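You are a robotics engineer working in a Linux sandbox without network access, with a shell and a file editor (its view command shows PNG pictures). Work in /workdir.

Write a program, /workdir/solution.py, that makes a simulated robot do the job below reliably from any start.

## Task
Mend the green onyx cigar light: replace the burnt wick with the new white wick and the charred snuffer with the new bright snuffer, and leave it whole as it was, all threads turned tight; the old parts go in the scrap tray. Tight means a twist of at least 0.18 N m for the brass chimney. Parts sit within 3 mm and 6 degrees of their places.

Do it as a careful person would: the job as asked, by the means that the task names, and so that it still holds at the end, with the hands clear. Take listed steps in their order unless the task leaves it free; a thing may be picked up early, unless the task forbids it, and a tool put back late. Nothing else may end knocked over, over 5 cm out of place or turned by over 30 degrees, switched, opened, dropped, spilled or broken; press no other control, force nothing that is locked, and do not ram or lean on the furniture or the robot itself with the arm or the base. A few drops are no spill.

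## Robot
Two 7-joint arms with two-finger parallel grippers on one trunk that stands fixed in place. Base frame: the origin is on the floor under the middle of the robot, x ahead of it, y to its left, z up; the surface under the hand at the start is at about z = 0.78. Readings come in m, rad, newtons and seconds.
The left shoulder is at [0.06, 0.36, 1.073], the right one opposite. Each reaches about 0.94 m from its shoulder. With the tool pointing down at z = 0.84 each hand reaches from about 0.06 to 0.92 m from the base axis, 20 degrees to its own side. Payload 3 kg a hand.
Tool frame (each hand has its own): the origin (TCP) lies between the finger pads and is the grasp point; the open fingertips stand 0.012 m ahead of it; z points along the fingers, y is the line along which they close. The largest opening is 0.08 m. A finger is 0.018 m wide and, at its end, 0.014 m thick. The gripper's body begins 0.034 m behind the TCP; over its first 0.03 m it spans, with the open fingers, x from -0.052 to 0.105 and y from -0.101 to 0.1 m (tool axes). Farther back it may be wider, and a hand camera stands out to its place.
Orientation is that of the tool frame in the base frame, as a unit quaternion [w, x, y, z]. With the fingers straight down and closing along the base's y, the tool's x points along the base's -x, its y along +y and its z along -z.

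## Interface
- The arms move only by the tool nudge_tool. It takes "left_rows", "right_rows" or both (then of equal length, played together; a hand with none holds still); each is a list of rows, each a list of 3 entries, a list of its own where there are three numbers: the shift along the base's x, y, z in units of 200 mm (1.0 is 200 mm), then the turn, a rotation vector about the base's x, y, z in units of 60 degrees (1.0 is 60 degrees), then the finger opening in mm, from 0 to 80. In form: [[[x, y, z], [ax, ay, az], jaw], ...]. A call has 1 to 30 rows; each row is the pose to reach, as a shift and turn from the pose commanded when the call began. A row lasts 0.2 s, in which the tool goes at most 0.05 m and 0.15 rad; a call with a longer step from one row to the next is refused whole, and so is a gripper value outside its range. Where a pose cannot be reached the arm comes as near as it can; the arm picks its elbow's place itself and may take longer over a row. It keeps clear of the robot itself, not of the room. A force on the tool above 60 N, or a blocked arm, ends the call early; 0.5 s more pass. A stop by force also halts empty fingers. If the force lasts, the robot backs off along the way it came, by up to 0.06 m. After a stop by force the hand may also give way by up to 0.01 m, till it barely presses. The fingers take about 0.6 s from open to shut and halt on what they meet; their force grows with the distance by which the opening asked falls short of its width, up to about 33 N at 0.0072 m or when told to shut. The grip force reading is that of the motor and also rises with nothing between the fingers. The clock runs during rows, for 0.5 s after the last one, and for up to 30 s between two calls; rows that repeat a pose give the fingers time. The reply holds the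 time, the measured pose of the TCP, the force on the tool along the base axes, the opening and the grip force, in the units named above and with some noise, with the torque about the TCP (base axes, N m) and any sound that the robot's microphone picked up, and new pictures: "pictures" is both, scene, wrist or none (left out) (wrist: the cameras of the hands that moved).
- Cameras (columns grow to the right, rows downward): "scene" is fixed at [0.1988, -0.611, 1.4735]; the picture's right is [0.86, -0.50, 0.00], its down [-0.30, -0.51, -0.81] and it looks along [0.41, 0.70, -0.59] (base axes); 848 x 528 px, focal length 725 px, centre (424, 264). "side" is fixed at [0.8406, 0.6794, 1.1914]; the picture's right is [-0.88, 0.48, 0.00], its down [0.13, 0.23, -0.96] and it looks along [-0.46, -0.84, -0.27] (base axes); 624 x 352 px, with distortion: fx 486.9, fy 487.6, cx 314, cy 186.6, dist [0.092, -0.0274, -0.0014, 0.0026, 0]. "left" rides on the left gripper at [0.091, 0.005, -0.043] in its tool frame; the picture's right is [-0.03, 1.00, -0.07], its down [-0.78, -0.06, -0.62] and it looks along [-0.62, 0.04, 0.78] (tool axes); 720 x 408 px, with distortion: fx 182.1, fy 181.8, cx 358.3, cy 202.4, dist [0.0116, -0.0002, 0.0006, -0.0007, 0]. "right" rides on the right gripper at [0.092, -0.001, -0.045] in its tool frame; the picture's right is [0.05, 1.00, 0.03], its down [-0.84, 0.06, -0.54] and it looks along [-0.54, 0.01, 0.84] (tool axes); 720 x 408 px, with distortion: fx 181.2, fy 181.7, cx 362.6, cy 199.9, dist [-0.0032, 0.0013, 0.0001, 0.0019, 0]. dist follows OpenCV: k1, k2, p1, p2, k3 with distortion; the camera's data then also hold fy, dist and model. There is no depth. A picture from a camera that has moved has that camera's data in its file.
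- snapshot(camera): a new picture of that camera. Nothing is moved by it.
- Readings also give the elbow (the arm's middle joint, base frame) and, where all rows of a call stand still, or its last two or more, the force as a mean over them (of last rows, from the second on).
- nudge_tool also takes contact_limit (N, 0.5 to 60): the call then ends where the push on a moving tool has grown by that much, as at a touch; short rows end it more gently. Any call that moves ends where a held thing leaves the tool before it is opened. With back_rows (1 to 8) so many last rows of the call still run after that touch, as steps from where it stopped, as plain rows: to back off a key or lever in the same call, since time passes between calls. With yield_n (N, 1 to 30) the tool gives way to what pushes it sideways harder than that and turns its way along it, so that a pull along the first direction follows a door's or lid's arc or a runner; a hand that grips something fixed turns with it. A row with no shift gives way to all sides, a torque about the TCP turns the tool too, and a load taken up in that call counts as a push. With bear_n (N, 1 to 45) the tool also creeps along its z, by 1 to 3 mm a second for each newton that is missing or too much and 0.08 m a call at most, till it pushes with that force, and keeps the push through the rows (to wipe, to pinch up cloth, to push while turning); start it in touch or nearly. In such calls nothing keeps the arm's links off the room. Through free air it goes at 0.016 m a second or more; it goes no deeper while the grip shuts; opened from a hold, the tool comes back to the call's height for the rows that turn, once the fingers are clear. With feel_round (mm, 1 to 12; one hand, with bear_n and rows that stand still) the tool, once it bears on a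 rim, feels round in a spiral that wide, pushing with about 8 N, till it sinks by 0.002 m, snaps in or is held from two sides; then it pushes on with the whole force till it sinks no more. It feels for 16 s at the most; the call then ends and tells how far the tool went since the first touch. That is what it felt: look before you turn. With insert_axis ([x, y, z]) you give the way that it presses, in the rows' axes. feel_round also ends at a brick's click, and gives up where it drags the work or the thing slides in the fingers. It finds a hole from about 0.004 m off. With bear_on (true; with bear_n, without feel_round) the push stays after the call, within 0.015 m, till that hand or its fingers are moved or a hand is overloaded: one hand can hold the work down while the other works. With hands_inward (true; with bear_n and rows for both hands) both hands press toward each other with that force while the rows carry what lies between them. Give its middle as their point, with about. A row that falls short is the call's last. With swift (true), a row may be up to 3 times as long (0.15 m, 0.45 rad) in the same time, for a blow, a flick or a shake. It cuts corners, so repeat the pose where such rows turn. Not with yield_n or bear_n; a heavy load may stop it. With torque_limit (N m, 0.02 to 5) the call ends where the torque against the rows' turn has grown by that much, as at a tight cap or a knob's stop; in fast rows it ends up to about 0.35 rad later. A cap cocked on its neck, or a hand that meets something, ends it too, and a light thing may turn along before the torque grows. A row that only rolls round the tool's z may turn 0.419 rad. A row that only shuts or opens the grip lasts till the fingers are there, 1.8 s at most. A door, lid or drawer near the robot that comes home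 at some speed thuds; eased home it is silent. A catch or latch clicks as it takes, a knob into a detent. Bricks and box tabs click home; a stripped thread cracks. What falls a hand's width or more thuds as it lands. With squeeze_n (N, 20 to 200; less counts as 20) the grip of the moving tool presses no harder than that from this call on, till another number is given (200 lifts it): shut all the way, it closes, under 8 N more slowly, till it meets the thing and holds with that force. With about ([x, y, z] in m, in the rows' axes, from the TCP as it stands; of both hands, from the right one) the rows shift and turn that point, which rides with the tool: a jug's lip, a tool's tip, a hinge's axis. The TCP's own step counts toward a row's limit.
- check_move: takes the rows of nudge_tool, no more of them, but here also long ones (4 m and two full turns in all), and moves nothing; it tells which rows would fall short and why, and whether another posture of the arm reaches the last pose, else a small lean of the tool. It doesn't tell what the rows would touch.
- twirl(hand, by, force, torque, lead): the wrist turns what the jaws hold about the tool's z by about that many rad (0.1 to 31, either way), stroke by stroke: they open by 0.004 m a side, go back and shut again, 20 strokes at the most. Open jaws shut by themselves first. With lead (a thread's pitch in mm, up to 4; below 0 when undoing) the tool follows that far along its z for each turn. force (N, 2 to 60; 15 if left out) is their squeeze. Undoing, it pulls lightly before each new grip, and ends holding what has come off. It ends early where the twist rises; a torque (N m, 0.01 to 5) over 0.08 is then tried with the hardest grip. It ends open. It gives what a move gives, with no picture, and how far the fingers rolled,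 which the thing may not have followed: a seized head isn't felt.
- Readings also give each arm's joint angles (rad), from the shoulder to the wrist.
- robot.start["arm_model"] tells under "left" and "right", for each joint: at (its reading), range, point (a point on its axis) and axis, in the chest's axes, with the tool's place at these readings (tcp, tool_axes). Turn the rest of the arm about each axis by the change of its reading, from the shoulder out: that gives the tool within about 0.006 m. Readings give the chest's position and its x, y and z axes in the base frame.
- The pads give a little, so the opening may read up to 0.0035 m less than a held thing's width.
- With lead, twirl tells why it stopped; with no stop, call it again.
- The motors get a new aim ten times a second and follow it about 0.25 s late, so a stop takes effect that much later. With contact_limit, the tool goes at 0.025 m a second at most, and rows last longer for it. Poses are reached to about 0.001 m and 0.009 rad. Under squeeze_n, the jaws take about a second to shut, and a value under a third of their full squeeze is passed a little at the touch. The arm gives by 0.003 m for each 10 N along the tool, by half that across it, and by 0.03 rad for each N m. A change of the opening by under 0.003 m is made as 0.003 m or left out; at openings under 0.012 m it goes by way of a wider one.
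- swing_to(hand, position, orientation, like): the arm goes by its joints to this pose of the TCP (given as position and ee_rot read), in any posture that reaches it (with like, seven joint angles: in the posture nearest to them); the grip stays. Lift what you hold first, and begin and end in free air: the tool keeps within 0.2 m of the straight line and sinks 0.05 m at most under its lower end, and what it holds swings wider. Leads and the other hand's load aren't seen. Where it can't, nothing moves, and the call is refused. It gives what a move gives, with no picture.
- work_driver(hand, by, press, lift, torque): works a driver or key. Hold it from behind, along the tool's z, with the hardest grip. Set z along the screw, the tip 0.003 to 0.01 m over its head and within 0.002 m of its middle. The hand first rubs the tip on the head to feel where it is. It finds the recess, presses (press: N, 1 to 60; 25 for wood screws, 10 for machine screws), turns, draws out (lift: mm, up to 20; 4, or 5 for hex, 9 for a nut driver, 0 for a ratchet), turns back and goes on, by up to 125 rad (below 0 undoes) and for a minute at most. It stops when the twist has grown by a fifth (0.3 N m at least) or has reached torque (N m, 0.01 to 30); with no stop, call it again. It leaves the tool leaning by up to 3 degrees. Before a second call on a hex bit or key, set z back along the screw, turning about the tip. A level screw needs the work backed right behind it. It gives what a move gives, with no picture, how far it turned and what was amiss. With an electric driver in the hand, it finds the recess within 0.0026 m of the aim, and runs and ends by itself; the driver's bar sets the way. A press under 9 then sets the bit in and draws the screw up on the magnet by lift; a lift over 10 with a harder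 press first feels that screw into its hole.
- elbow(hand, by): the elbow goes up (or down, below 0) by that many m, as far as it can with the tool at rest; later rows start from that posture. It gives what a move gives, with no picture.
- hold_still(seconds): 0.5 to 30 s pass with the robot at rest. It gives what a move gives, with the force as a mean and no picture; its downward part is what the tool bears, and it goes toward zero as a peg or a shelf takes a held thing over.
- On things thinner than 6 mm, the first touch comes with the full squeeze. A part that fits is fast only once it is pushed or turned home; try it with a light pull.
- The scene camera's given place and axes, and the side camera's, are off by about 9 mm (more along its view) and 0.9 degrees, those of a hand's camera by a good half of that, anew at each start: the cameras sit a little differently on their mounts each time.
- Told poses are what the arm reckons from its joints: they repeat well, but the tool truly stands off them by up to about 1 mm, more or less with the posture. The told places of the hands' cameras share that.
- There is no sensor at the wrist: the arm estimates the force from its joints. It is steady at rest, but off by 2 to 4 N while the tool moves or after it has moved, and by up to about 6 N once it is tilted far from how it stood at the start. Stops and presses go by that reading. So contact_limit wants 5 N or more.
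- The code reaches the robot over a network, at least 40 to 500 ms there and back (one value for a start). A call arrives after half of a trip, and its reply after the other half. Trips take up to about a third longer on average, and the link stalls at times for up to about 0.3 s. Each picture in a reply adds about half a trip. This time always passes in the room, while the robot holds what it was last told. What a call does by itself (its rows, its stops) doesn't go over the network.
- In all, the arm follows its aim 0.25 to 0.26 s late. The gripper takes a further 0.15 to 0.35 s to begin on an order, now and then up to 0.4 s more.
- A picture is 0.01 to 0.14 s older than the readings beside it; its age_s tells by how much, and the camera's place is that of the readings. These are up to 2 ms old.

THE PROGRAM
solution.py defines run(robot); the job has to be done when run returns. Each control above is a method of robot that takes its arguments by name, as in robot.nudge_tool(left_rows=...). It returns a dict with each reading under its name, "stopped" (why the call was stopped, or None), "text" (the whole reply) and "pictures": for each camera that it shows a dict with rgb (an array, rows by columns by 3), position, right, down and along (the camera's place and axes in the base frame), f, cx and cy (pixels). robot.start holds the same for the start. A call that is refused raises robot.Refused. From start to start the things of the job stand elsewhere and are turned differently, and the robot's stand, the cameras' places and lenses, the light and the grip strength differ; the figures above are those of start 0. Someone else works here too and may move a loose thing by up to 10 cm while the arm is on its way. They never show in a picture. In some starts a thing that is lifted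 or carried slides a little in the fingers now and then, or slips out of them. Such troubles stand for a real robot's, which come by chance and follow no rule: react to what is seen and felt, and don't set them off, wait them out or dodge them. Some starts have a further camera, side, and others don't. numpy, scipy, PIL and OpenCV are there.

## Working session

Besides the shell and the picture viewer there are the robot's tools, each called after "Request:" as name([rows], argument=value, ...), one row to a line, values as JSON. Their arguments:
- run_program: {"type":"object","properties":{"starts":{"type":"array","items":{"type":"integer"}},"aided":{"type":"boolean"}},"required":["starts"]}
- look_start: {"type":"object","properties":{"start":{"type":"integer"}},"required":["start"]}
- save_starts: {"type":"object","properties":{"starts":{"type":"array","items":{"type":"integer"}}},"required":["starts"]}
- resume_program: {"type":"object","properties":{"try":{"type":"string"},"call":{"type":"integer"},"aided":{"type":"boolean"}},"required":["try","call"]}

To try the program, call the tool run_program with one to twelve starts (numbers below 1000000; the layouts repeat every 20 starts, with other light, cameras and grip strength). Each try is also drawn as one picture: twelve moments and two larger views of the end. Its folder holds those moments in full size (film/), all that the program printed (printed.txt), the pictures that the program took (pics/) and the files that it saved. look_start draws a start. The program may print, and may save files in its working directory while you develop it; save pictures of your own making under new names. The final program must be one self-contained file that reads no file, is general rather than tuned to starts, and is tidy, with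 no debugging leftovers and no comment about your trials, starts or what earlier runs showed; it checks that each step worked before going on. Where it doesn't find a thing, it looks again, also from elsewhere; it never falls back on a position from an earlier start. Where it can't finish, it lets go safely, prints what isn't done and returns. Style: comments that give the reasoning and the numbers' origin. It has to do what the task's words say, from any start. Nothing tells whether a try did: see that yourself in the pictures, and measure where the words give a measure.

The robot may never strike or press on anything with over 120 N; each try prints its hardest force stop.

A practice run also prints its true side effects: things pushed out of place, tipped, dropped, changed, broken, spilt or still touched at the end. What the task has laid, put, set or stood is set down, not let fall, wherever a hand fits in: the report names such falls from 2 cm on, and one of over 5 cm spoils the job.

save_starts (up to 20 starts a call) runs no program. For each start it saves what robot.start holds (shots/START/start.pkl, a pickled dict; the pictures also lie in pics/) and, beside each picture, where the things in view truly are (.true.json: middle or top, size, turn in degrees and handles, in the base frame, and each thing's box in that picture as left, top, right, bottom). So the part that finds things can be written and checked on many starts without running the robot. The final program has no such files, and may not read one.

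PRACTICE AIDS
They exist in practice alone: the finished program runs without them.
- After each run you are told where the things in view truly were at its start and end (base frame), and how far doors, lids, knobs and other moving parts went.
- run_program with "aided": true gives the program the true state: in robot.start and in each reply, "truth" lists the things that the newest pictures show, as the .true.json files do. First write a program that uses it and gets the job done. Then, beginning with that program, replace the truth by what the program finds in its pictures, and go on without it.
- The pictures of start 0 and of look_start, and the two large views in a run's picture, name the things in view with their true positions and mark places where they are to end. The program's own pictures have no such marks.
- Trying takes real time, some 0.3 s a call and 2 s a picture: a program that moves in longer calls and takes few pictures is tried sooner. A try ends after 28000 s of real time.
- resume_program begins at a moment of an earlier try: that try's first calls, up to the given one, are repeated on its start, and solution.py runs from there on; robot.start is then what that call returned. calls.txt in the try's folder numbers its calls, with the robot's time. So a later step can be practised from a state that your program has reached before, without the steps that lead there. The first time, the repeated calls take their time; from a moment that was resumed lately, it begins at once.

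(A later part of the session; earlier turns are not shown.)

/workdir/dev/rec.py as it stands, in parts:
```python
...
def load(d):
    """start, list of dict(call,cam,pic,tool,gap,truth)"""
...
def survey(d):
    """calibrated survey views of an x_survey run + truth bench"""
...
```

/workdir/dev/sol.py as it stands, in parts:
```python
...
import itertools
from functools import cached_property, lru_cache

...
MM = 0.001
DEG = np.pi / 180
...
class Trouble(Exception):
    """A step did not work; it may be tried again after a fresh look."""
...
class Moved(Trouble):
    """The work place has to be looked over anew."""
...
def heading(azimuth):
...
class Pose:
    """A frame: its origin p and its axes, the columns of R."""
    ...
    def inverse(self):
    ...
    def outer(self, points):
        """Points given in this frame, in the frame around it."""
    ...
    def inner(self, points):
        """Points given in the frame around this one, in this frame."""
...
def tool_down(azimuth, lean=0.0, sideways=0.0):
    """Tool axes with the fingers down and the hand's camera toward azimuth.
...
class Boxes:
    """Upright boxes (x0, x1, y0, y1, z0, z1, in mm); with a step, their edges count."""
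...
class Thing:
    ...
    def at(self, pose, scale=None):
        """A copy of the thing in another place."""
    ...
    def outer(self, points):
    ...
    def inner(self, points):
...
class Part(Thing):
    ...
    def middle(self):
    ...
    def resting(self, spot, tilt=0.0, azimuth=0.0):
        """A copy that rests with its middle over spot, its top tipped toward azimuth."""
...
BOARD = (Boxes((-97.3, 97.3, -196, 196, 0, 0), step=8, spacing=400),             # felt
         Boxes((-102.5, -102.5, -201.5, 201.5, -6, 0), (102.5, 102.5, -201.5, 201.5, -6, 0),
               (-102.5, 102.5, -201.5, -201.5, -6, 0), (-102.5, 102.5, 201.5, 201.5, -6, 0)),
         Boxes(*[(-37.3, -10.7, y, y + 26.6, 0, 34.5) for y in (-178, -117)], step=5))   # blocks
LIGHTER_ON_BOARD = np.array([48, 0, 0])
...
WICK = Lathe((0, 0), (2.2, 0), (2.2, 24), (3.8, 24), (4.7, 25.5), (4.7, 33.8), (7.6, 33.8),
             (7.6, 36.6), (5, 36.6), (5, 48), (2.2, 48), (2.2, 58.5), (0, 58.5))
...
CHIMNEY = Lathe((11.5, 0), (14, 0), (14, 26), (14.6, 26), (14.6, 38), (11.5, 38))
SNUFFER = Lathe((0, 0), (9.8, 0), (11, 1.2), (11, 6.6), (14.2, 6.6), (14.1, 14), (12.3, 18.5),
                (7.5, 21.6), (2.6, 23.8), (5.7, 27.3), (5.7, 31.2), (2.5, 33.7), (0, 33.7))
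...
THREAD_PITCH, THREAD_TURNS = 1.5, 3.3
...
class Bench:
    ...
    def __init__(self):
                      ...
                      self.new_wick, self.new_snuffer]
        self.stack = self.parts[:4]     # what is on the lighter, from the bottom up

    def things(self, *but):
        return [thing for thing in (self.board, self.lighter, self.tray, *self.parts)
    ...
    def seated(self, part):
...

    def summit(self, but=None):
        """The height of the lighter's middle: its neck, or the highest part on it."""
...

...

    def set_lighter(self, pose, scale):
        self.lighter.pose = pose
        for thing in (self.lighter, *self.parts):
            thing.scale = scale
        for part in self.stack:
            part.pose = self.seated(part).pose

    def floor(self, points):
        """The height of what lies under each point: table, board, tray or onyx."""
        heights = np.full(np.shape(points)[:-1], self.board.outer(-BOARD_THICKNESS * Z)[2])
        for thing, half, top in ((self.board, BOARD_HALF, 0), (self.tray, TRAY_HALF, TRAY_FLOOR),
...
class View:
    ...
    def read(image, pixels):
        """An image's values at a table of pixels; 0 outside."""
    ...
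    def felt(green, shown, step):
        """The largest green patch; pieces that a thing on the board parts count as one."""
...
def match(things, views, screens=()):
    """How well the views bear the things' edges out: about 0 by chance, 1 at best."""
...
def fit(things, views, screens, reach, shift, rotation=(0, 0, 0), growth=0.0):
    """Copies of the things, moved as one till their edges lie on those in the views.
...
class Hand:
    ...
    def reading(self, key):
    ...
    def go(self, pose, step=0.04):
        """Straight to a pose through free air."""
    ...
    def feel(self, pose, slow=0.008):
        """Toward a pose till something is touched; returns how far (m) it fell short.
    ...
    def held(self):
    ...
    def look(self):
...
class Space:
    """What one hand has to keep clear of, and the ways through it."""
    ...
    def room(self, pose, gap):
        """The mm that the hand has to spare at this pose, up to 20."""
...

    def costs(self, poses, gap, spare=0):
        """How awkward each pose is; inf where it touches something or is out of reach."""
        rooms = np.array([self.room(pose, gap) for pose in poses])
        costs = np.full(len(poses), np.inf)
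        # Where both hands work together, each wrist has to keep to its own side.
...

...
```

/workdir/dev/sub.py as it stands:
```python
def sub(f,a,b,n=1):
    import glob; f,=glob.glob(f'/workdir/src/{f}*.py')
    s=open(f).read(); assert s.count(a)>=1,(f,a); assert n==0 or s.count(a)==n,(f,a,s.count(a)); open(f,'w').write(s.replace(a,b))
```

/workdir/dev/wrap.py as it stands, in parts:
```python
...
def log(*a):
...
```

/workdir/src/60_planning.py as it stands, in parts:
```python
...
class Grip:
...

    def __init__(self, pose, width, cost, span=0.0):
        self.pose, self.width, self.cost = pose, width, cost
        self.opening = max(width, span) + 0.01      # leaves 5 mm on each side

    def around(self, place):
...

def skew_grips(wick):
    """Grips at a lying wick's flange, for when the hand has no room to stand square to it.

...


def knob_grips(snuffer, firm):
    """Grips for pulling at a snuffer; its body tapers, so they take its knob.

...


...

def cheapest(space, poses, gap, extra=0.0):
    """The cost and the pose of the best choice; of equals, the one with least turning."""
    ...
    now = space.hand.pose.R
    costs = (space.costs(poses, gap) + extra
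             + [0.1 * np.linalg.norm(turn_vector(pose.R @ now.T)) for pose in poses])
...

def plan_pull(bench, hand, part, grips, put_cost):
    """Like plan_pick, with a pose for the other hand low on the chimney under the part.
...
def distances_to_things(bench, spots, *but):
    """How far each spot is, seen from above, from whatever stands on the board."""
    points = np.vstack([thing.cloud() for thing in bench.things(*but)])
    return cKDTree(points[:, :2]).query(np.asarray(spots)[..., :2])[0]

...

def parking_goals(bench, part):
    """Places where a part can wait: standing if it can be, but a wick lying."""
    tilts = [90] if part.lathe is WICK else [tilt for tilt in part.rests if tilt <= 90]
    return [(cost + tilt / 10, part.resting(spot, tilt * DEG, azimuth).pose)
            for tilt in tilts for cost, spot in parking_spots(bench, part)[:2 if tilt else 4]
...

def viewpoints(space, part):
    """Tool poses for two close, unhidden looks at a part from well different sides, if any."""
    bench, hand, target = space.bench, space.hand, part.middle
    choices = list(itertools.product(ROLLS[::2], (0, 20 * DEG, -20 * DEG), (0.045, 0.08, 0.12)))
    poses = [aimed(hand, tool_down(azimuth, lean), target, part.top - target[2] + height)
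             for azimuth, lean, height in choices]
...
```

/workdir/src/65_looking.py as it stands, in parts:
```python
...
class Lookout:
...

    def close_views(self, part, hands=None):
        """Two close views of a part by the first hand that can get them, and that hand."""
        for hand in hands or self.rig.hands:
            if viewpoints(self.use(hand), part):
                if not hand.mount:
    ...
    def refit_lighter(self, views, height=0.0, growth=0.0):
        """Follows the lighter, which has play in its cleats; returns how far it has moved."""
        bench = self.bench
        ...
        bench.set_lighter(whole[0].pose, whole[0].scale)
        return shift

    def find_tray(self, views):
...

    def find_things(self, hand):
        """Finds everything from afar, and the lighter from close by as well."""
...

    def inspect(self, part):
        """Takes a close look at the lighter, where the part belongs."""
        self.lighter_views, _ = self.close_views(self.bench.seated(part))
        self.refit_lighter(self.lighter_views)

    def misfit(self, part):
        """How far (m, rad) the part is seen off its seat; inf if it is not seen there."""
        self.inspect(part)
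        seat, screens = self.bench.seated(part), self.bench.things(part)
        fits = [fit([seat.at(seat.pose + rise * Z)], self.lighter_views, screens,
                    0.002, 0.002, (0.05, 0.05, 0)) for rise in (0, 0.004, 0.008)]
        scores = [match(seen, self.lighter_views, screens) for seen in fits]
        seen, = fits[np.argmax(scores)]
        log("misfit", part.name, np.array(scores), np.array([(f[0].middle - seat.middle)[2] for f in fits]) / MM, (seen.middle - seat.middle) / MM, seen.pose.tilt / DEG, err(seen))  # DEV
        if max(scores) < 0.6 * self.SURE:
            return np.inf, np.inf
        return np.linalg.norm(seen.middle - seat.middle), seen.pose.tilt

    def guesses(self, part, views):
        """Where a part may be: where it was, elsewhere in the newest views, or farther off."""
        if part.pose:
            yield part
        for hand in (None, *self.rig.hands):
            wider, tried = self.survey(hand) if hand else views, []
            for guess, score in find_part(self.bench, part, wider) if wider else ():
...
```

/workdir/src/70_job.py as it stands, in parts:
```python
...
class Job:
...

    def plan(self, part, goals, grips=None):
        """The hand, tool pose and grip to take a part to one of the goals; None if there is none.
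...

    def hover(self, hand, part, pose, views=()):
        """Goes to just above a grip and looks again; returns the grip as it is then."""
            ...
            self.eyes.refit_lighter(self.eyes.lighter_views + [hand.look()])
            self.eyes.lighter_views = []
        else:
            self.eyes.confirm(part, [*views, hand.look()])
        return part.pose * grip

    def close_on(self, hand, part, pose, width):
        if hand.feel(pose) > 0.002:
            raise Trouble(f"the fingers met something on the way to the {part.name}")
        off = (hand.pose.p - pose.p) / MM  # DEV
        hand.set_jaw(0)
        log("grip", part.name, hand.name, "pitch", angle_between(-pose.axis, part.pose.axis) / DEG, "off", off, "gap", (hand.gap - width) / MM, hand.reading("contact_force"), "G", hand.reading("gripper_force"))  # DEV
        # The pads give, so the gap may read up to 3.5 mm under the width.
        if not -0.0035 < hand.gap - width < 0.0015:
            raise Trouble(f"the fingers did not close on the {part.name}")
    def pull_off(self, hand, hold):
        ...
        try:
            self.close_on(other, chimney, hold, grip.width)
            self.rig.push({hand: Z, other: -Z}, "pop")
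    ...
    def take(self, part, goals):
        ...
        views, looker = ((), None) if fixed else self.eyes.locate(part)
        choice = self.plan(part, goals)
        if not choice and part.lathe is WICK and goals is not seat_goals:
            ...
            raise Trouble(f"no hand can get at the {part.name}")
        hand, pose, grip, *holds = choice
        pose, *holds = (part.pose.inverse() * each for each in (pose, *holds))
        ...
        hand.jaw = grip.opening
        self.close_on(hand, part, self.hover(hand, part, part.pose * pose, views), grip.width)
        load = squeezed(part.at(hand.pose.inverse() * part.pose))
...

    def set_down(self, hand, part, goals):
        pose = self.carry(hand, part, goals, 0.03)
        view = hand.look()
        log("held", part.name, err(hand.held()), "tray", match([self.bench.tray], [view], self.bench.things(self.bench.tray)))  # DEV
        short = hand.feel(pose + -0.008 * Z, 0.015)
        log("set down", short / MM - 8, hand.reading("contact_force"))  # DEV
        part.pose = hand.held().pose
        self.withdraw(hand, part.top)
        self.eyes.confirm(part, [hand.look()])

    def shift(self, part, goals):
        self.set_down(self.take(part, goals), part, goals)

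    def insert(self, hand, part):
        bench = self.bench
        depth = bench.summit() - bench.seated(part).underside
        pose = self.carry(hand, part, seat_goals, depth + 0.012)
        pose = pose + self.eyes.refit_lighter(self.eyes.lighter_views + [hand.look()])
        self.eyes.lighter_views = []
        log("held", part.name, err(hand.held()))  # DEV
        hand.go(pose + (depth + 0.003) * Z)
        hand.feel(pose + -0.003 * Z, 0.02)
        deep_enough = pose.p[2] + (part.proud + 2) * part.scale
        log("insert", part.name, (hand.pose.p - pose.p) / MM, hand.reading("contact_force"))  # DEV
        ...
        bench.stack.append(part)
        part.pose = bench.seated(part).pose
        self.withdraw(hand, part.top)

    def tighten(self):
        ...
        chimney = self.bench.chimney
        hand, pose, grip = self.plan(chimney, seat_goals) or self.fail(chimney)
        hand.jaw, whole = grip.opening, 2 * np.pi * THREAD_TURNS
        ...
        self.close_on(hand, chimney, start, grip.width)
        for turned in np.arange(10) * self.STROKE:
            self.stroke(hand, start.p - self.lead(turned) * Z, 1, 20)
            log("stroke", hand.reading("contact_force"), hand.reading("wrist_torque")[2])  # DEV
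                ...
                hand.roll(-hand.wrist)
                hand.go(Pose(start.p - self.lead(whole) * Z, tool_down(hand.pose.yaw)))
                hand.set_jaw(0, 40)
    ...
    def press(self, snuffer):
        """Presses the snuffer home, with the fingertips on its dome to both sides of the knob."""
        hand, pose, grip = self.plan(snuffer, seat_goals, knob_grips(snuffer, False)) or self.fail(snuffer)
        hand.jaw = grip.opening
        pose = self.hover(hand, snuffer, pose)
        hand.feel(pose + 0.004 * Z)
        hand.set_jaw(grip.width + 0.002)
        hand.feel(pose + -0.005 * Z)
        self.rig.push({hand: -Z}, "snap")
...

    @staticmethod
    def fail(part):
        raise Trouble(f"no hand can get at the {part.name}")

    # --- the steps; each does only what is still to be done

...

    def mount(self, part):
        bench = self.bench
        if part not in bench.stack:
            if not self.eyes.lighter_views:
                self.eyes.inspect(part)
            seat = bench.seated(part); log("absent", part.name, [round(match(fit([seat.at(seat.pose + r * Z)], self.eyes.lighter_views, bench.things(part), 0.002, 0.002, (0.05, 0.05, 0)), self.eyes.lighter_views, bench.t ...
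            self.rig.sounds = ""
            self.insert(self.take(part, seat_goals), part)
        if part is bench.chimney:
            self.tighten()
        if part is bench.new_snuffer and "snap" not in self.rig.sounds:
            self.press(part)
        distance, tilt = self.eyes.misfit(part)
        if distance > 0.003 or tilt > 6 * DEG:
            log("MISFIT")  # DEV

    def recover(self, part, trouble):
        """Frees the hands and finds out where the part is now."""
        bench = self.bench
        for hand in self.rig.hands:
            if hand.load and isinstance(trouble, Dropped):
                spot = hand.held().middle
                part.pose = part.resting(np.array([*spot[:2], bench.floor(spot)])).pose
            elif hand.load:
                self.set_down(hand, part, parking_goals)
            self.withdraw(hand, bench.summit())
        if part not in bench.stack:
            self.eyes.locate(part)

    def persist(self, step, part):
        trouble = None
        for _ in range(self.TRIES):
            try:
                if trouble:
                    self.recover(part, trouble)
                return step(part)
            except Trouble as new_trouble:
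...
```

View /workdir/v/a.jpg

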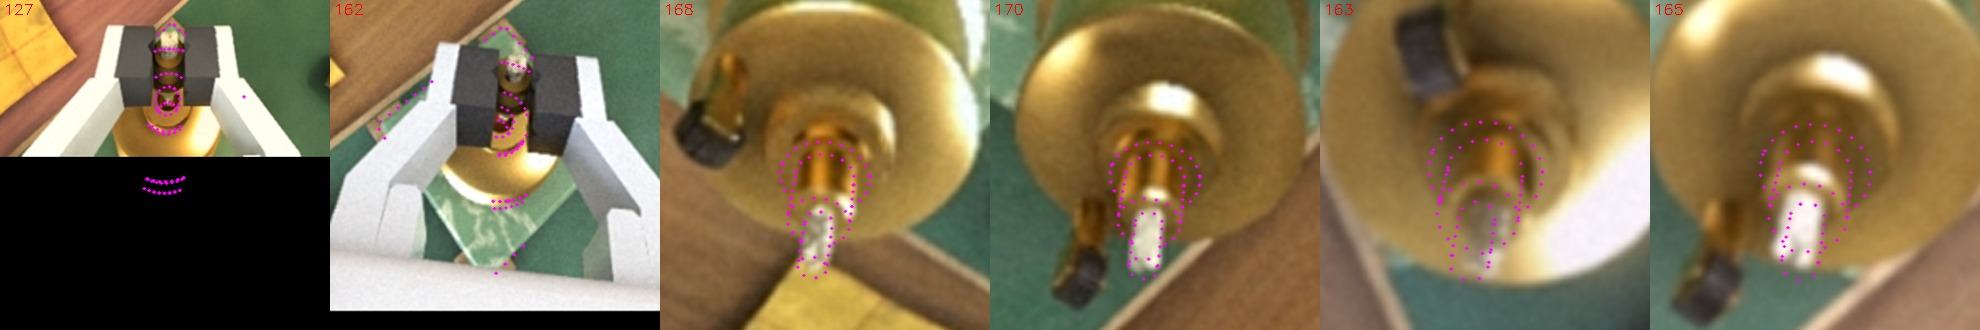

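```bash
cd /workdir && cat > /tmp/e.py <<'E'
from sub import sub
import re
# kit
sub('35','''         Boxes((-102.5, -102.5, -201.5, 201.5, -6, 0), (102.5, 102.5, -201.5, 201.5, -6, 0),
               (-102.5, 102.5, -201.5, -201.5, -6, 0), (-102.5, 102.5, 201.5, 201.5, -6, 0)),
''','''         Boxes(*[(x, x, -201.5, 201.5, -9, -3) for x in (-102.5, 102.5)],          # sides
               *[(-102.5, 102.5, y, y, -9, -3) for y in (-201.5, 201.5)]),
''')
sub('35','''    def summit(''','''    def sits(self, part, home=True):
        """Whether a part is in its seat; unless home, it may still stand proud of it."""
        if part not in self.stack:
            return False
        off = part.middle - self.seated(part).middle
        off[2] -= 0 if home else np.clip(off[2], 0, part.proud * part.scale)
        return np.linalg.norm(off) < 3 * MM and part.pose.tilt < 6 * DEG

    def summit(''')
sub('35','''        self.stack = self.parts[:4]     # what is on the lighter, from the bottom up
''','''        self.stack = self.parts[:4]     # what is on the lighter, from the bottom up
        self.felt = []                  # points where something unseen was touched
''')
sub('35','''    def set_lighter(self, pose, scale):
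        self.lighter.pose = pose
        for thing in (self.lighter, *self.parts):
            thing.scale = scale
        for part in self.stack:
            part.pose = self.seated(part).pose
''','''    def set_lighter(self, pose, scale):
        """Moves the lighter along with what is on it."""
        before = self.lighter.at(self.lighter.pose)
        self.lighter.pose = pose
        for thing in (self.lighter, *self.parts):
            thing.scale = scale
        for part in self.stack:
            part.pose = (Pose(self.lighter.outer(before.inner(part.pose.p)), part.pose.R)
                         if part.pose else self.seated(part).pose)
''')
# hands
sub('50','''        rooms = np.array([self.room(pose, gap) for pose in poses])
''','''        rooms = np.array(list(map(self.room, poses, np.broadcast_to(gaps, len(poses)))))
''')
sub('50','def costs(self, poses, gap, spare=0):','def costs(self, poses, gaps, spare=0):')
# planning
s=open('/workdir/src/60_planning.py').read()
s=s[:s.index('def skew_grips')]+s[s.index('def knob_grips'):]
open('/workdir/src/60_planning.py','w').write(s)
sub('60','''    def __init__(self, pose, width, cost, span=0.0):
        self.pose, self.width, self.cost = pose, width, cost
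        self.opening = max(width, span) + 0.01      # leaves 5 mm on each side
''','''    def __init__(self, pose, width, cost, least=None):
        self.pose, self.width, self.cost = pose, width, cost
        self.opening = width + 0.01             # leaves 5 mm on each side
        self.least = least or width - 0.0035    # the pads give by that much
''')
sub('60','def cheapest(space, poses, gap, extra=0.0):','def cheapest(space, poses, gaps, extra=0.0):')
sub('60','space.costs(poses, gap) + extra','space.costs(poses, gaps) + extra')
sub('60','''def plan_pull(''','''def plan_pinch(space, part):
    """Like plan_pick, but with any hold at all, to lift a part out of a tight spot.

    The hand need not stand square to the part: the closing pads turn it.
    """
    cloud, floor = part.cloud(), max(part.underside, space.bench.floor(part.middle))
    poses, widths, costs = [], [], []
    for azimuth, lean, aside in itertools.product(
            ROLLS, np.array((0, 18, -18, 32, -32, -45)) * DEG, np.array((0, 5, -5, 11, -11)) * MM):
        R = tool_down(azimuth, lean)
        # The pads' lowest corner stays 2 mm off the floor, under the part's middle.
        corner = np.array([*part.middle[:2], floor + 2 * MM]) + aside * heading(azimuth)
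        pose = Pose(corner - R @ (HALF_PAD * np.sign(lean), 0, FINGERTIP), R)
        pose = pose + np.sign(lean) * (1 - abs(lean) / (45 * DEG)) * HALF_PAD * heading(azimuth)
        x, y, z = pose.inner(cloud).T
        if np.count_nonzero((abs(x) < HALF_PAD - 3 * MM) & (z < FINGERTIP)) > len(cloud) / 5:
            across = y[abs(x) < HALF_PAD + 0.015 * abs(np.sin(lean)) + 2 * MM]
            poses.append(pose + R[:, 1] * (across.min() + across.max()) / 2)
            widths.append(np.ptp(across))
            costs.append(2 * abs(lean) + (aside / 0.005) ** 2 + widths[-1] / 0.02)
    cost, pose = cheapest(space, poses, np.array(widths) + 0.01, costs)
    return cost, pose, Grip(part.pose.inverse() * pose, widths[poses.index(pose)], 0, 3 * MM)


def plan_pull(''')
sub('60','''    points = np.vstack([thing.cloud() for thing in bench.things(*but)])
    return cKD''','''    points = np.vstack([thing.cloud() for thing in bench.things(*but)] + bench.felt)
    return cKD''')
sub('60','''def parking_goals(bench, part):
    """Places where a part can wait: standing if it can be, but a wick lying."""
    tilts = [90] if part.lathe is WICK else [tilt for tilt in part.rests if tilt <= 90]
''','''def parking_goals(bench, part, tilts=None):
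    """Places where a part can wait: standing if it can be, but a wick lying."""
    tilts = tilts or ([90] if part.lathe is WICK else [tilt for tilt in part.rests if tilt <= 90])
''')
sub('60','''def viewpoints(space, part):
    """Tool poses for two close, unhidden looks at a part from well different sides, if any."""
    bench, hand, target = space.bench, space.hand, part.middle
''','''def viewpoints(space, part, slant):
    """Tool poses for two close, unhidden looks at a part from well different sides, if any.

    An upright hand looks down at 55 degrees; slant makes its look that much flatter.
    """
    bench, hand = space.bench, space.hand
    target = np.array([*part.middle[:2], max(part.middle[2], part.top - 0.015)])
''')
sub('60','aimed(hand, tool_down(azimuth, lean), target,','aimed(hand, tool_down(azimuth, slant + lean), target,')
# looking
sub('65','def close_views(self, part, hands=None):','def close_views(self, part, hands=None, slant=0.0):')
sub('65','viewpoints(self.use(hand), part)','viewpoints(self.use(hand), part, slant)')
sub('65','viewpoints(space, part)','viewpoints(space, part, slant)')
s=open('/workdir/src/65_looking.py').read()
s=s[:s.index('    def inspect(')]+'''    def inspect(self, part):
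        """Looks at where a part belongs, from so low that it would stand out against the room."""
        self.lighter_views, _ = self.close_views(self.bench.seated(part), slant=25 * DEG)
        self.refit_lighter(self.lighter_views)

    def look_at_seat(self, part):
        """Finds out whether a part is the top one on the lighter, and how it sits there."""
        bench = self.bench
        if part in bench.stack:
            bench.stack.remove(part)
        part.pose = bench.seated(part).pose
        self.inspect(part)
        seat, screens = bench.seated(part), bench.things(part)
        fits = [fit([seat.at(seat.pose + rise * MM * Z)], self.lighter_views, screens,
                    0.002, 0.002, (0.05, 0.05, 0)) for rise in (0, 4, 8, 12)]
        scores = [match(seen, self.lighter_views, screens) for seen in fits]
        seen, = fits[np.argmax(scores)]
        log("seat", part.name, np.array(scores), (seen.middle - seat.middle) / MM, seen.pose.tilt / DEG, err(seen))  # DEV
        if max(scores) > 0.6 * self.SURE:
            part.pose = seen.pose
            bench.stack.append(part)

'''+s[s.index('    def guesses('):]
open('/workdir/src/65_looking.py','w').write(s)
# job
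s=open('/workdir/src/70_job.py').read()
def swap(a,b,new):
    global s
    s=s[:s.index(a)]+new+s[s.index(b):]
swap('    def plan(','    def hover(','''    def plan(self, part, planner):
        """The first hand for which the planner finds a way, and that way; else None."""
        for hand in self.rig.hands:
            cost, *choice = planner(Space(self.bench, hand, part, others=[]))
            log("plan", part.name, hand.name, cost)  # DEV
            if np.isfinite(cost):
                return hand, *choice
        return None

    def plan_take(self, part, goals):
        """The hand, tool pose and grip to take a part to one of the goals, if there are any.

        For a snuffer that has to be pulled off, a pose for the other hand comes last.
        """
        fixed, places = part in self.bench.stack, goals(self.bench, part)

        def planner(space):
            put_cost = lru_cache(lambda grip: plan_put(space, grip, places)[0])
            if fixed and part.lathe is SNUFFER:
                return plan_pull(self.bench, space.hand, part, knob_grips(part, self.pulls), put_cost)
            pitches = (0,) if fixed and part.lathe is CHIMNEY else PITCHES
            return plan_pick(space, part, side_grips(part, pitches), put_cost)

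        return self.plan(part, planner)

    def approach(self, part, grips):
        """Brings a hand over a part on the lighter; returns the hand, its pose there, the grip."""
        choice = self.plan(part, lambda space: plan_pick(space, part, grips, lambda grip: 0))
        if not choice:
            raise Trouble(f"no hand can get at the {part.name}")
        hand, pose, grip = choice
        hand.jaw = grip.opening
        return hand, self.hover(hand, part, pose), grip

''')
s=s.replace('def close_on(self, hand, part, pose, width):','def close_on(self, hand, part, pose, grip):').replace('(hand.gap - width) / MM','(hand.gap - grip.width) / MM')
s=s.replace('''        # The pads give, so the gap may read up to 3.5 mm under the width.
        if not -0.0035 < hand.gap - width < 0.0015:''','''        if not grip.least < hand.gap < grip.width + 0.002:''')
s=s.replace('self.close_on(other, chimney, hold, grip.width)','self.close_on(other, chimney, hold, grip)').replace('views), grip.width)','views), grip)')
swap('        choice = self.plan(part, goals)','        hand, pose, grip, *holds','''        choice = self.plan_take(part, goals)
        if not choice and not fixed:
            self.make_room(part, views, looker)
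            views, looker = self.eyes.locate(part)
            choice = self.plan_take(part, goals)
        return self.lift(part, choice, views, looker)

    def make_room(self, part, views, looker):
        """Moves a loose part to a free spot, and stands it up if that can be done."""
        goals = parking_goals
        choice = self.plan_take(part, goals)
        if not choice:
            goals = partial(parking_goals, tilts=[part.pose.tilt / DEG])
            choice = self.plan(part, lambda space: plan_pinch(space, part))
        self.set_down(self.lift(part, choice, views, looker), part, goals)

    def lift(self, part, choice, views, looker):
        """Grips a part as planned and raises it clear; returns the hand."""
        if not choice:
            raise Trouble(f"no hand can get at the {part.name}")
        bench, fixed = self.bench, part in self.bench.stack
''')
swap('    def set_down(','    def shift(','''    def set_down(self, hand, part, goals):
        bench = self.bench
        # An early touch means that something is in the way; if it is so elsewhere too,
        # the part has slid in the fingers.
        for allowed in (0.006, 0.015, 0.03):
            pose = self.carry(hand, part, goals, 0.03)
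            if goals is tray_goals and self.eyes.tray_has_moved(hand):
                pose = self.carry(hand, part, goals, 0.03)
            hand.look()  # DEV
            log("held", part.name, err(hand.held()))  # DEV
            hand.feel(pose + -0.008 * Z, 0.015)
            log("set down", (hand.pose.p - pose.p)[2] / MM, hand.reading("contact_force"))  # DEV
            if hand.pose.p[2] < pose.p[2] + allowed:
                break
            bench.felt.append(hand.held().middle)
            hand.go(pose + 0.04 * Z)
        else:
            raise Trouble(f"there is no free place for the {part.name}")
        part.pose = hand.held().pose
        self.withdraw(hand, part.top)
        self.eyes.confirm(part, [hand.look()])

''')
swap('        pose = pose + self.eyes.refit_lighter(','        deep_enough =','''        self.eyes.lighter_views = []
        hand.look()  # DEV
        log("held", part.name, err(hand.held()))  # DEV
        hand.go(pose + (depth + 0.003) * Z)
        if hand.feel(pose + -0.006 * Z, 0.022) < 0.0015:
            hand.feel(pose + (depth + 0.012) * Z, 0)
            raise Moved("nothing was felt where the seat should be")
''')
swap('        hand, pose, grip = self.plan(chimney','        for turned in np.arange(10)','''        hand, start, grip = self.approach(chimney, side_grips(chimney, (0,)))
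        self.close_on(hand, chimney, start, grip)
        whole = 2 * np.pi * THREAD_TURNS
        end = start.p + (self.bench.seated(chimney).pose.p - chimney.pose.p) * Z
''')
s=s.replace('self.stroke(hand, start.p - self.lead(turned) * Z, 1, 20)','self.stroke(hand, np.maximum(start.p - self.lead(turned) * Z, end), 1, 20)').replace('Pose(start.p - self.lead(whole) * Z, tool','Pose(end, tool')
s=s.replace('''        part.pose = bench.seated(part).pose
        self.withdraw''','''        part.pose = bench.seated(part).pose + part.proud * part.scale * Z
        self.withdraw''')
swap('        hand, pose, grip = self.plan(snuffer','        hand.feel(pose + 0.004 * Z)','''        hand, pose, grip = self.approach(snuffer, knob_grips(snuffer, False))
''')
s=s.replace('hand.feel(pose + 0.004 * Z)','hand.feel(pose + 0.002 * Z)').replace('hand.feel(pose + -0.005 * Z)','hand.feel(pose + -0.007 * Z)')
swap('    @staticmethod\n    def fail','    # --- the steps','')
swap('    def mount(','    def persist(','''    def mount(self, part):
        bench = self.bench
        if not bench.sits(part, home=False):
            self.park(part)
            if not self.eyes.lighter_views:
                self.eyes.inspect(part)
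            seat = bench.seated(part); log("absent", part.name, [round(match(fit([seat.at(seat.pose + r * Z)], self.eyes.lighter_views, bench.things(part), 0.002, 0.002, (0.05, 0.05, 0)), self.eyes.lighter_views, bench.things(part)), 2) for r in (0, .004, .008)])  # DEV
            self.rig.sounds = ""
            self.insert(self.take(part, seat_goals), part)
        if part is bench.chimney:
            self.tighten()
        if part is bench.new_snuffer and "snap" not in self.rig.sounds:
            self.press(part)
        self.eyes.look_at_seat(part)
        if not bench.sits(part):
            raise Trouble(f"the {part.name} does not sit right")
        if part is bench.new_snuffer and "snap" not in self.rig.sounds:
            raise Trouble("the snuffer did not snap home")

    def recover(self, part, trouble):
        """Frees the hands and finds out where the part is now."""
        bench = self.bench
        for hand in self.rig.hands:
            if hand.load and not isinstance(trouble, Dropped):
                self.set_down(hand, part, parking_goals)
            elif hand.load:
                part.pose = hand.held().pose
            self.withdraw(hand, bench.summit())
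        if isinstance(trouble, Moved):
            self.eyes.find_things(self.rig.right)
        if part.pose and np.linalg.norm(bench.lighter.inner(part.middle)[:2]) < NECK_REACH:
            self.eyes.look_at_seat(part)
        if part not in bench.stack:
            self.eyes.locate(part)

''')
s=s.replace('NECK_REACH','ONYX_HALF / 2')
open('/workdir/src/70_job.py','w').write(s)
sub('10','cached_property, lru_cache','cached_property, lru_cache, partial')
sub('65','''        if part.pose:
            yield part
''','''        if part.pose:
            fall = part.underside - self.bench.floor(part.middle)
            yield part.at(part.pose + -fall * (fall > 0.02) * Z)
''')
sub('65','''    def find_things(''','''    def tray_has_moved(self, hand):
        """Looks whether the tray is still under the hand, and finds it anew if not."""
        tray, view = self.bench.tray, hand.look()
        screens = self.bench.things(tray)
        seen = fit([tray], [view], screens, 0.003, (0.002, 0.002, 0), (0, 0, 0.03))
        log("tray there", match(seen, [view], screens))  # DEV
        if match(seen, [view], screens) > self.SURE / 2:
            return False
        self.find_tray(self.survey(hand))
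        return True

    def find_things(''')
sub('65','''; returns how far it has moved."""''','."""')
sub('65','''        return shift
''','')
E
dev/py /tmp/e.py && python3 dev/build.py && cat > /tmp/t.py <<'E'
from rec import *
b0,V,S=survey('016_start12'); st,_=load('034_start12')
class R: start=st; Refused=KeyError
j=Job(R); b=j.bench=b0; b.stack=[]
for p in b.parts: p.pose=None
rng=np.random.default_rng(0)
for part,tilts in ((b.new_wick,[90]),(b.collar,[0,90]),(b.chimney,[0,90]),(b.new_snuffer,[0,57,117])):
    res=[];t=time.time()
    while len(res)<24:
        xy=rng.uniform(-85,85,2); spot=b.lighter.outer([*xy,0]); q=part.resting(spot,rng.choice(tilts)*DEG,rng.uniform(0,6.3))
        if distances_to_things(b,q.cloud(),part).min()<.002 or abs(xy).max()<42 or xy[0]>45: continue
        part.pose=q.pose; c,p,g=plan_pinch(Space(b,j.rig.right,part,others=[]),part); res.append((int(abs(xy).max()),round(float(c),1)))
    part.pose=None; print(part.name,sorted(res),(time.time()-t)/24)
E
dev/py /tmp/t.py
```

```text
1950 lines
white wick [(59, 5.9), (61, 3.0), (63, 3.6), (64, 2.9), (66, 4.7), (67, 2.2), (69, 3.2), (69, 3.7), (69, 4.6), (69, 6.0), (70, 1.6), (72, 3.4), (73, 1.3), (73, 2.4), (75, 1.4), (77, 2.5), (78, 1.3), (78, 1.7), (80, 1.2), (80, 1.3), (80, 2.4), (82, 1.1), (83, 1.5), (83, 2.4)] 0.5395807127157847
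collar [(51, 9.6), (52, 8.3), (53, 7.3), (53, 10.3), (55, 4.1), (55, 4.2), (55, inf), (56, 4.8), (59, 2.3), (65, 1.9), (65, 2.8), (66, 2.3), (69, 2.5), (70, 2.0), (70, 2.0), (70, 2.2), (72, 2.1), (72, 2.2), (73, 1.3), (78, 1.8), (81, 3.2), (83, 1.5), (83, 1.6), (84, 1.8)] 0.4617171585559845
chimney [(60, 5.7), (60, 7.4), (61, 5.6), (62, 5.6), (62, 5.8), (64, 2.6), (64, 4.4), (66, 3.0), (67, 4.3), (70, 2.3), (70, 4.1), (72, 3.9), (73, 2.1), (80, 1.9), (80, 2.0), (80, 2.2), (80, 2.9), (81, 2.2), (81, 4.7), (82, 2.0), (82, 2.2), (83, 2.1), (83, 2.6), (83, 4.2)] 0.6484777430693308
bright snuffer [(59, 5.5), (62, 2.3), (63, 5.1), (64, 3.2), (64, 5.5), (65, 3.9), (66, 2.0), (66, 3.0), (66, 4.0), (68, 4.6), (68, 5.0), (69, 2.3), (70, 2.4), (71, 3.1), (71, 3.9), (72, 2.3), (74, 4.8), (78, 1.8), (80, 2.0), (80, 2.2), (81, 3.1), (81, 4.9), (82, 2.1), (82, 3.0)] 0.6392117341359457
```

Request:
run_program(starts=[12,14,16,19,9,7], aided=true)

```text
start 12: the program ran to its end; ended at 549 s after 247 calls; force stops 0; side effects: none; picture: runs/035_start12/film.png
truly, at the start (base frame, m): white wick middle [0.517, -0.222, 0.81], turned -162.0 degrees; brass chimney middle [0.664, -0.053, 0.886], turned -97.0 degrees; bright snuffer middle [0.558, -0.297, 0.802], turned 109.0 degrees; charred snuffer middle [0.664, -0.053, 0.917], turned -97.0 degrees; scrap top [0.657, 0.066, 0.806], turned 104.0 degrees; cotton swab middle [0.69, -0.44, 0.869], turned 88.0 degrees; cotton swab middle [0.722, -0.426, 0.869], turned 88.0 degrees; cotton swab middle [0.753, -0.443, 0.869], turned 88.0 degrees; small screwdriver middle [0.785, -0.436, 0.855], turned -72.0 degrees; wooden tool block middle [0.737, -0.434, 0.81], turned -92.0 degrees; toothbrush middle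 [0.798, -0.337, 0.798], turned -5.0 degrees; scrap tray middle [0.657, 0.066, 0.811], turned 104.0 degrees; onyx cigar light body middle [0.664, -0.053, 0.845], turned -97.0 degrees; green job board middle [0.614, -0.047, 0.814], turned -97.0 degrees
truly, at the end (base frame, m): white wick middle [0.663, -0.052, 0.868], turned 36.0 degrees; brass chimney middle [0.664, -0.053, 0.886], turned 7.0 degrees; bright snuffer middle [0.664, -0.053, 0.917], turned 58.0 degrees; burnt wick middle [0.682, 0.068, 0.813], turned -125.0 degrees; charred snuffer middle [0.632, 0.061, 0.824], turned -31.0 degrees; scrap top [0.657, 0.067, 0.806], turned 104.0 degrees; cotton swab middle [0.69, -0.44, 0.869], turned 88.0 degrees
truly, parts that move: swab tin lid turns from 0 (shut) to 102 (open) degrees: -0 at the start, -0 to -0 on the way, -0 at the end

start 14: the program ran to its end; ended at 1301 s after 468 calls; force stops 0; side effects: none; picture: runs/035_start14/film.png
truly, at the start (base frame, m): white wick middle [0.646, -0.005, 0.75], turned -97.0 degrees; brass chimney middle [0.663, 0.121, 0.819], turned -87.0 degrees; bright snuffer middle [0.565, -0.056, 0.759], turned -124.0 degrees; charred snuffer middle [0.663, 0.121, 0.848], turned -87.0 degrees; scrap top [0.643, 0.225, 0.747], turned -81.0 degrees; cotton swab middle [0.754, -0.178, 0.811], turned 79.0 degrees; cotton swab middle [0.788, -0.169, 0.811], turned 79.0 degrees; cotton swab middle [0.816, -0.19, 0.811], turned 79.0 degrees; small screwdriver middle [0.848, -0.188, 0.796], turned -81.0 degrees; wooden tool block middle [0.802, -0.179, 0.752], turned -101.0 degrees; scrap tray middle [0.643, 0.225, 0.751], turned -81.0 degrees; toothbrush middle [0.842, -0.048, 0.741],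 turned 16.0 degrees; onyx cigar light body middle [0.663, 0.121, 0.782], turned -87.0 degrees; green job board middle [0.617, 0.119, 0.754], turned -87.0 degrees
truly, at the end (base frame, m): white wick middle [0.664, 0.122, 0.803], turned -167.0 degrees; steel wick collar middle [0.571, 0.079, 0.75], turned -89.0 degrees; brass chimney middle [0.568, 0.135, 0.761], turned 79.0 degrees; bright snuffer middle [0.565, -0.056, 0.759], turned -124.0 degrees; burnt wick middle [0.67, 0.232, 0.753], turned 150.0 degrees; charred snuffer middle [0.62, 0.222, 0.763], turned -145.0 degrees; scrap top [0.643, 0.225, 0.747], turned -81.0 degrees
truly, parts that move: swab tin lid turns from 0 (shut) to 102 (open) degrees: -0 at the start, -0 to -0 on the way, -0 at the end
Trouble with the white wick: the part left the fingers.
Trouble with the white wick: the white wick does not sit right.
Trouble with the white wick: the white wick was not found.
Trouble with the white wick: the white wick was not found.
Trouble with the white wick: the white wick was not found.
Trouble with the white wick: the white wick was not found.
Trouble with the white wick: swing_to was refused: it found no way there; nothing moved.
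CRASH ^^^^^^^^^^^^
                  like=hand.arm.postures([goal])[0][0].tolist())
                  ^^^^^^^^^^^^^^^^^^^^^^^^^^^^^^^^^^^^^^^^^^^^^^
  File "solution.py", line 923, in call
    raise Trouble(f"{control} was refused: {refusal}") from refusal
<run_path>.Trouble: swing_to was refused: it found no way there; nothing moved

start 16: the program ran to its end; ended at 544 s after 286 calls; force stops 0; side effects: none; picture: runs/035_start16/film.png
truly, at the start (base frame, m): white wick middle [0.598, -0.155, 0.764], turned -34.0 degrees; brass chimney middle [0.607, -0.084, 0.838], turned -90.0 degrees; bright snuffer middle [0.546, -0.326, 0.757], turned 34.0 degrees; charred snuffer middle [0.607, -0.084, 0.869], turned -90.0 degrees; scrap top [0.586, 0.063, 0.761], turned -98.0 degrees; cotton swab middle [0.627, -0.408, 0.818], turned 105.0 degrees; cotton swab middle [0.652, -0.386, 0.818], turned 105.0 degrees; cotton swab middle [0.683, -0.392, 0.818], turned 105.0 degrees; small screwdriver middle [0.71, -0.378, 0.805], turned -55.0 degrees; scrap tray middle [0.586, 0.063, 0.766], turned -98.0 degrees; wooden tool block middle [0.668, -0.389, 0.763], turned -75.0 degrees; yellow polishing cloth middle [0.79, 0.015, 0.746], its own corners [[0.701, 0.113, 0.746], [0.691, -0.07, 0.746], [0.874, -0.08, 0.746], [0.884, 0.102, 0.746]], 100% lying open; onyx cigar light body middle [0.607, -0.084, 0.799], turned -90.0 degrees; toothbrush middle [0.761, -0.301, 0.754], turned 19.0 degrees; green job board middle [0.558, -0.084, 0.768], turned -90.0 degrees; swab tin lid middle [0.979, 0.033, 0.764], turned to -0.0 degrees (shut 0.0, open 102.0)
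truly, at the end (base frame, m): white wick middle [0.607, -0.084, 0.821], turned -169.0 degrees; brass chimney middle [0.607, -0.084, 0.838], turned 155.0 degrees; bright snuffer middle [0.607, -0.084, 0.869], turned -26.0 degrees; burnt wick middle [0.607, 0.06, 0.768], turned 176.0 degrees; charred snuffer middle [0.559, 0.063, 0.778], turned -97.0 degrees; scrap top [0.583, 0.063, 0.761], turned -98.0 degrees; cotton swab middle [0.636, -0.411, 0.818], turned 44.0 degrees; cotton swab middle [0.653, -0.39, 0.818], turned 107.0 degrees
truly, parts that move: swab tin lid turns from 0 (shut) to 102 (open) degrees: -0 at the start, -0 to -0 on the way, -0 at the end
Trouble with the white wick: the white wick does not sit right.
Trouble with the bright snuffer: swing_to was refused: it found no way there; nothing moved.

start 19: the program ran to its end; ended at 1040 s after 464 calls; force stops 1, the hardest at 73 N; side effects: none; picture: runs/035_start19/film.png
truly, at the start (base frame, m): white wick middle [0.438, -0.05, 0.838], turned -105.0 degrees; brass chimney middle [0.615, 0.067, 0.903], turned -87.0 degrees; bright snuffer middle [0.49, 0.031, 0.838], turned 27.0 degrees; charred snuffer middle [0.615, 0.067, 0.934], turned -87.0 degrees; scrap top [0.561, 0.204, 0.824], turned 112.0 degrees; cotton swab middle [0.78, -0.28, 0.896], turned 112.0 degrees; cotton swab middle [0.754, -0.31, 0.896], turned 112.0 degrees; cotton swab middle [0.818, -0.283, 0.896], turned 112.0 degrees; toothbrush middle [0.763, -0.192, 0.817], turned 29.0 degrees; small screwdriver middle [0.847, -0.262, 0.88], turned -48.0 degrees; wooden tool block middle [0.799, -0.282, 0.83], turned -68.0 degrees; scrap tray middle [0.561, 0.204, 0.829], turned 112.0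 degrees; onyx cigar light body middle [0.615, 0.067, 0.863], turned -87.0 degrees; green job board middle [0.566, 0.064, 0.832], turned -87.0 degrees; glass spirit pot middle [0.95, -0.214, 0.826], turned -53.0 degrees; yellow polishing cloth middle [0.781, 0.205, 0.809], its own corners [[0.666, 0.294, 0.81], [0.69, 0.096, 0.81], [0.89, 0.119, 0.81], [0.866, 0.317, 0.81]], 100% lying open
truly, at the end (base frame, m): white wick middle [0.616, 0.066, 0.886], turned -106.0 degrees; steel wick collar middle [0.622, -0.047, 0.827], turned -121.0 degrees; brass chimney middle [0.511, 0.092, 0.84], turned 78.0 degrees; bright snuffer middle [0.49, 0.031, 0.838], turned 27.0 degrees; burnt wick middle [0.535, 0.199, 0.831], turned 161.0 degrees; charred snuffer middle [0.583, 0.212, 0.842], turned -83.0 degrees; scrap top [0.561, 0.204, 0.824], turned 112.0 degrees; scrap tray middle [0.561, 0.204, 0.829], turned 112.0 degrees; onyx cigar light body middle [0.616, 0.066, 0.863], turned -87.0 degrees; green job board middle [0.566, 0.064, 0.832], turned -87.0 degrees; yellow polishing cloth middle [0.781, 0.205, 0.809], its own corners [[0.666, 0.294, 0.81], [0.69, 0.096, 0.81], [0.89, 0.119, 0.81], [0.866, 0.317, 0.81]], 100% lying open; felt polishing block middle [0.906, 0.055, 0.823], turned -96.0 degrees; swab tin lid middle [0.962, 0.228, 0.831], turned to -0.0 degrees (shut 0.0, open 102.0); swab tin middle [0.962, 0.228, 0.817], turned -86.0 degrees; toothbrush middle [0.763, -0.192, 0.817], turned 29.0 degrees
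truly, parts that move: swab tin lid turns from 0 (shut) to 102 (open) degrees: -0 at the start, -0 to -0 on the way, -0 at the end
Trouble with the white wick: the white wick does not sit right.
Trouble with the white wick: the right hand was stopped on its way: stopped in row 7 (right hand): the force on the tool passed its limit at 73 N (the readings are from after the stop); the commanded pose is now the measured one.
Trouble with the white wick: the white wick was not found.
Trouble with the white wick: the white wick was not found.
Trouble with the white wick: the white wick was not found.
Trouble with the white wick: the white wick was not found.
Trouble with the white wick: the white wick was not found.
CRASH , line 1881, in persist
    self.recover(part, trouble)
    ~~~~~~~~~~~~^^^^^^^^^^^^^^^
  File "solution.py", line 1874, in recover
    self.eyes.locate(part)
    ~~~~~~~~~~~~~~~~^^^^^^
  File "solution.py", line 1556, in locate
    raise Trouble(f"the {part.name} was not found")
<run_path>.Trouble: the white wick was not found

start 9: the program ran to its end; ended at 562 s after 244 calls; force stops 0; side effects: none; picture: runs/035_start9/film.png
truly, at the start (base frame, m): white wick middle [0.67, -0.146, 0.719], turned 116.0 degrees; brass chimney middle [0.627, -0.086, 0.786], turned -91.0 degrees; bright snuffer middle [0.56, -0.107, 0.729], turned 111.0 degrees; charred snuffer middle [0.627, -0.086, 0.814], turned -91.0 degrees; scrap top [0.594, 0.029, 0.717], turned 75.0 degrees; scrap tray middle [0.594, 0.029, 0.721], turned 75.0 degrees; cotton swab middle [0.698, -0.429, 0.78], turned 100.0 degrees; cotton swab middle [0.726, -0.409, 0.78], turned 100.0 degrees; onyx cigar light body middle [0.627, -0.086, 0.751], turned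 -91.0 degrees; green job board middle [0.583, -0.085, 0.724], turned -91.0 degrees; cotton swab middle [0.759, -0.419, 0.78], turned 100.0 degrees; yellow polishing cloth middle [0.805, -0.018, 0.704], its own corners [[0.724, 0.08, 0.704], [0.706, -0.093, 0.704], [0.88, -0.112, 0.704], [0.898, 0.061, 0.704]], 100% lying open; small screwdriver middle [0.787, -0.406, 0.765], turned -60.0 degrees; wooden tool block middle [0.742, -0.414, 0.722], turned -80.0 degrees; toothbrush middle [0.783, -0.311, 0.711], turned -29.0 degrees
truly, at the end (base frame, m): white wick middle [0.626, -0.083, 0.771], turned 47.0 degrees; brass chimney middle [0.626, -0.083, 0.786], turned -160.0 degrees; bright snuffer middle [0.626, -0.083, 0.814], turned 140.0 degrees; burnt wick middle [0.616, 0.027, 0.723], turned -178.0 degrees; charred snuffer middle [0.571, 0.035, 0.732], turned -15.0 degrees; scrap top [0.592, 0.031, 0.717], turned 75.0 degrees
truly, parts that move: swab tin lid turns from 0 (shut) to 102 (open) degrees: -0 at the start, -0 to -0 on the way, -0 at the end

start 7: the program ran to its end; ended at 1090 s after 486 calls; force stops 0; side effects: none; picture: runs/035_start7/film.png
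truly, at the start (base frame, m): white wick middle [0.567, -0.102, 0.719], turned -72.0 degrees; brass chimney middle [0.5, -0.056, 0.775], turned -88.0 degrees; bright snuffer middle [0.544, -0.222, 0.718], turned -119.0 degrees; charred snuffer middle [0.5, -0.056, 0.802], turned -88.0 degrees; scrap top [0.474, 0.062, 0.707], turned 79.0 degrees; cotton swab middle [0.602, -0.389, 0.767], turned 129.0 degrees; cotton swab middle [0.616, -0.359, 0.767], turned 129.0 degrees; cotton swab middle [0.649, -0.352, 0.767], turned 129.0 degrees; small screwdriver middle [0.667, -0.328, 0.754], turned -31.0 degrees; wooden tool block middle [0.632, -0.355, 0.712], turned -51.0 degrees; scrap tray middle [0.474, 0.062, 0.711], turned 79.0 degrees; toothbrush middle [0.681, -0.219, 0.701], turned 5.0 degrees; yellow polishing cloth middle [0.678, 0.063, 0.694], its own corners [[0.587, 0.149, 0.694], [0.591, -0.023, 0.694], [0.764, -0.02, 0.694], [0.76, 0.152, 0.694]], 100% lying open; onyx cigar light body middle [0.5, -0.056, 0.74], turned -88.0 degrees; glass spirit pot middle [0.765, -0.312, 0.708], turned -131.0 degrees; green job board middle [0.458, -0.058, 0.714], turned -88.0 degrees
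truly, at the end (base frame, m): white wick middle [0.509, -0.041, 0.763], turned -42.0 degrees; steel wick collar middle [0.413, -0.096, 0.709], turned -100.0 degrees; brass chimney middle [0.411, -0.023, 0.721], turned 59.0 degrees; bright snuffer middle [0.544, -0.222, 0.718], turned -119.0 degrees; burnt wick middle [0.495, 0.061, 0.713], turned -149.0 degrees; charred snuffer middle [0.452, 0.066, 0.722], turned 5.0 degrees; scrap top [0.474, 0.064, 0.707], turned 80.0 degrees; scrap tray middle [0.474, 0.064, 0.711], turned 80.0 degrees; onyx cigar light body middle [0.511, -0.04, 0.744], turned -134.0 degrees; green job board middle [0.458, -0.058, 0.714], turned -88.0 degrees; yellow polishing cloth middle [0.678, 0.063, 0.694], its own corners [[0.587, 0.149, 0.694], [0.591, -0.023, 0.694], [0.764, -0.02, 0.694], [0.76, 0.152, 0.694]], 100% lying open; felt polishing block middle [0.758, -0.076, 0.705], turned -83.0 degrees; toothbrush middle [0.681, -0.219, 0.701], turned 5.0 degrees; filling cradle middle [0.798, -0.155, 0.707], turned -57.0 degrees; small screwdriver middle [0.667, -0.328, 0.754], turned -31.0 degrees; cotton swab middle [0.616, -0.359, 0.767], turned 129.0 degrees
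truly, parts that move: swab tin lid turns from 0 (shut) to 102 (open) degrees: -0 at the start, -0 to -0 on the way, -0 at the end
Trouble with the white wick: the white wick does not sit right.
Trouble with the white wick: the white wick was not found.
Trouble with the white wick: the white wick was not found.
Trouble with the white wick: the white wick was not found.
Trouble with the white wick: the white wick was not found.
Trouble with the white wick: the white wick was not found.
Trouble with the white wick: the white wick was not found.
CRASH , line 1881, in persist
    self.recover(part, trouble)
    ~~~~~~~~~~~~^^^^^^^^^^^^^^^
  File "solution.py", line 1874, in recover
    self.eyes.locate(part)
    ~~~~~~~~~~~~~~~~^^^^^^
  File "solution.py", line 1556, in locate
    raise Trouble(f"the {part.name} was not found")
<run_path>.Trouble: the white wick was not found
```

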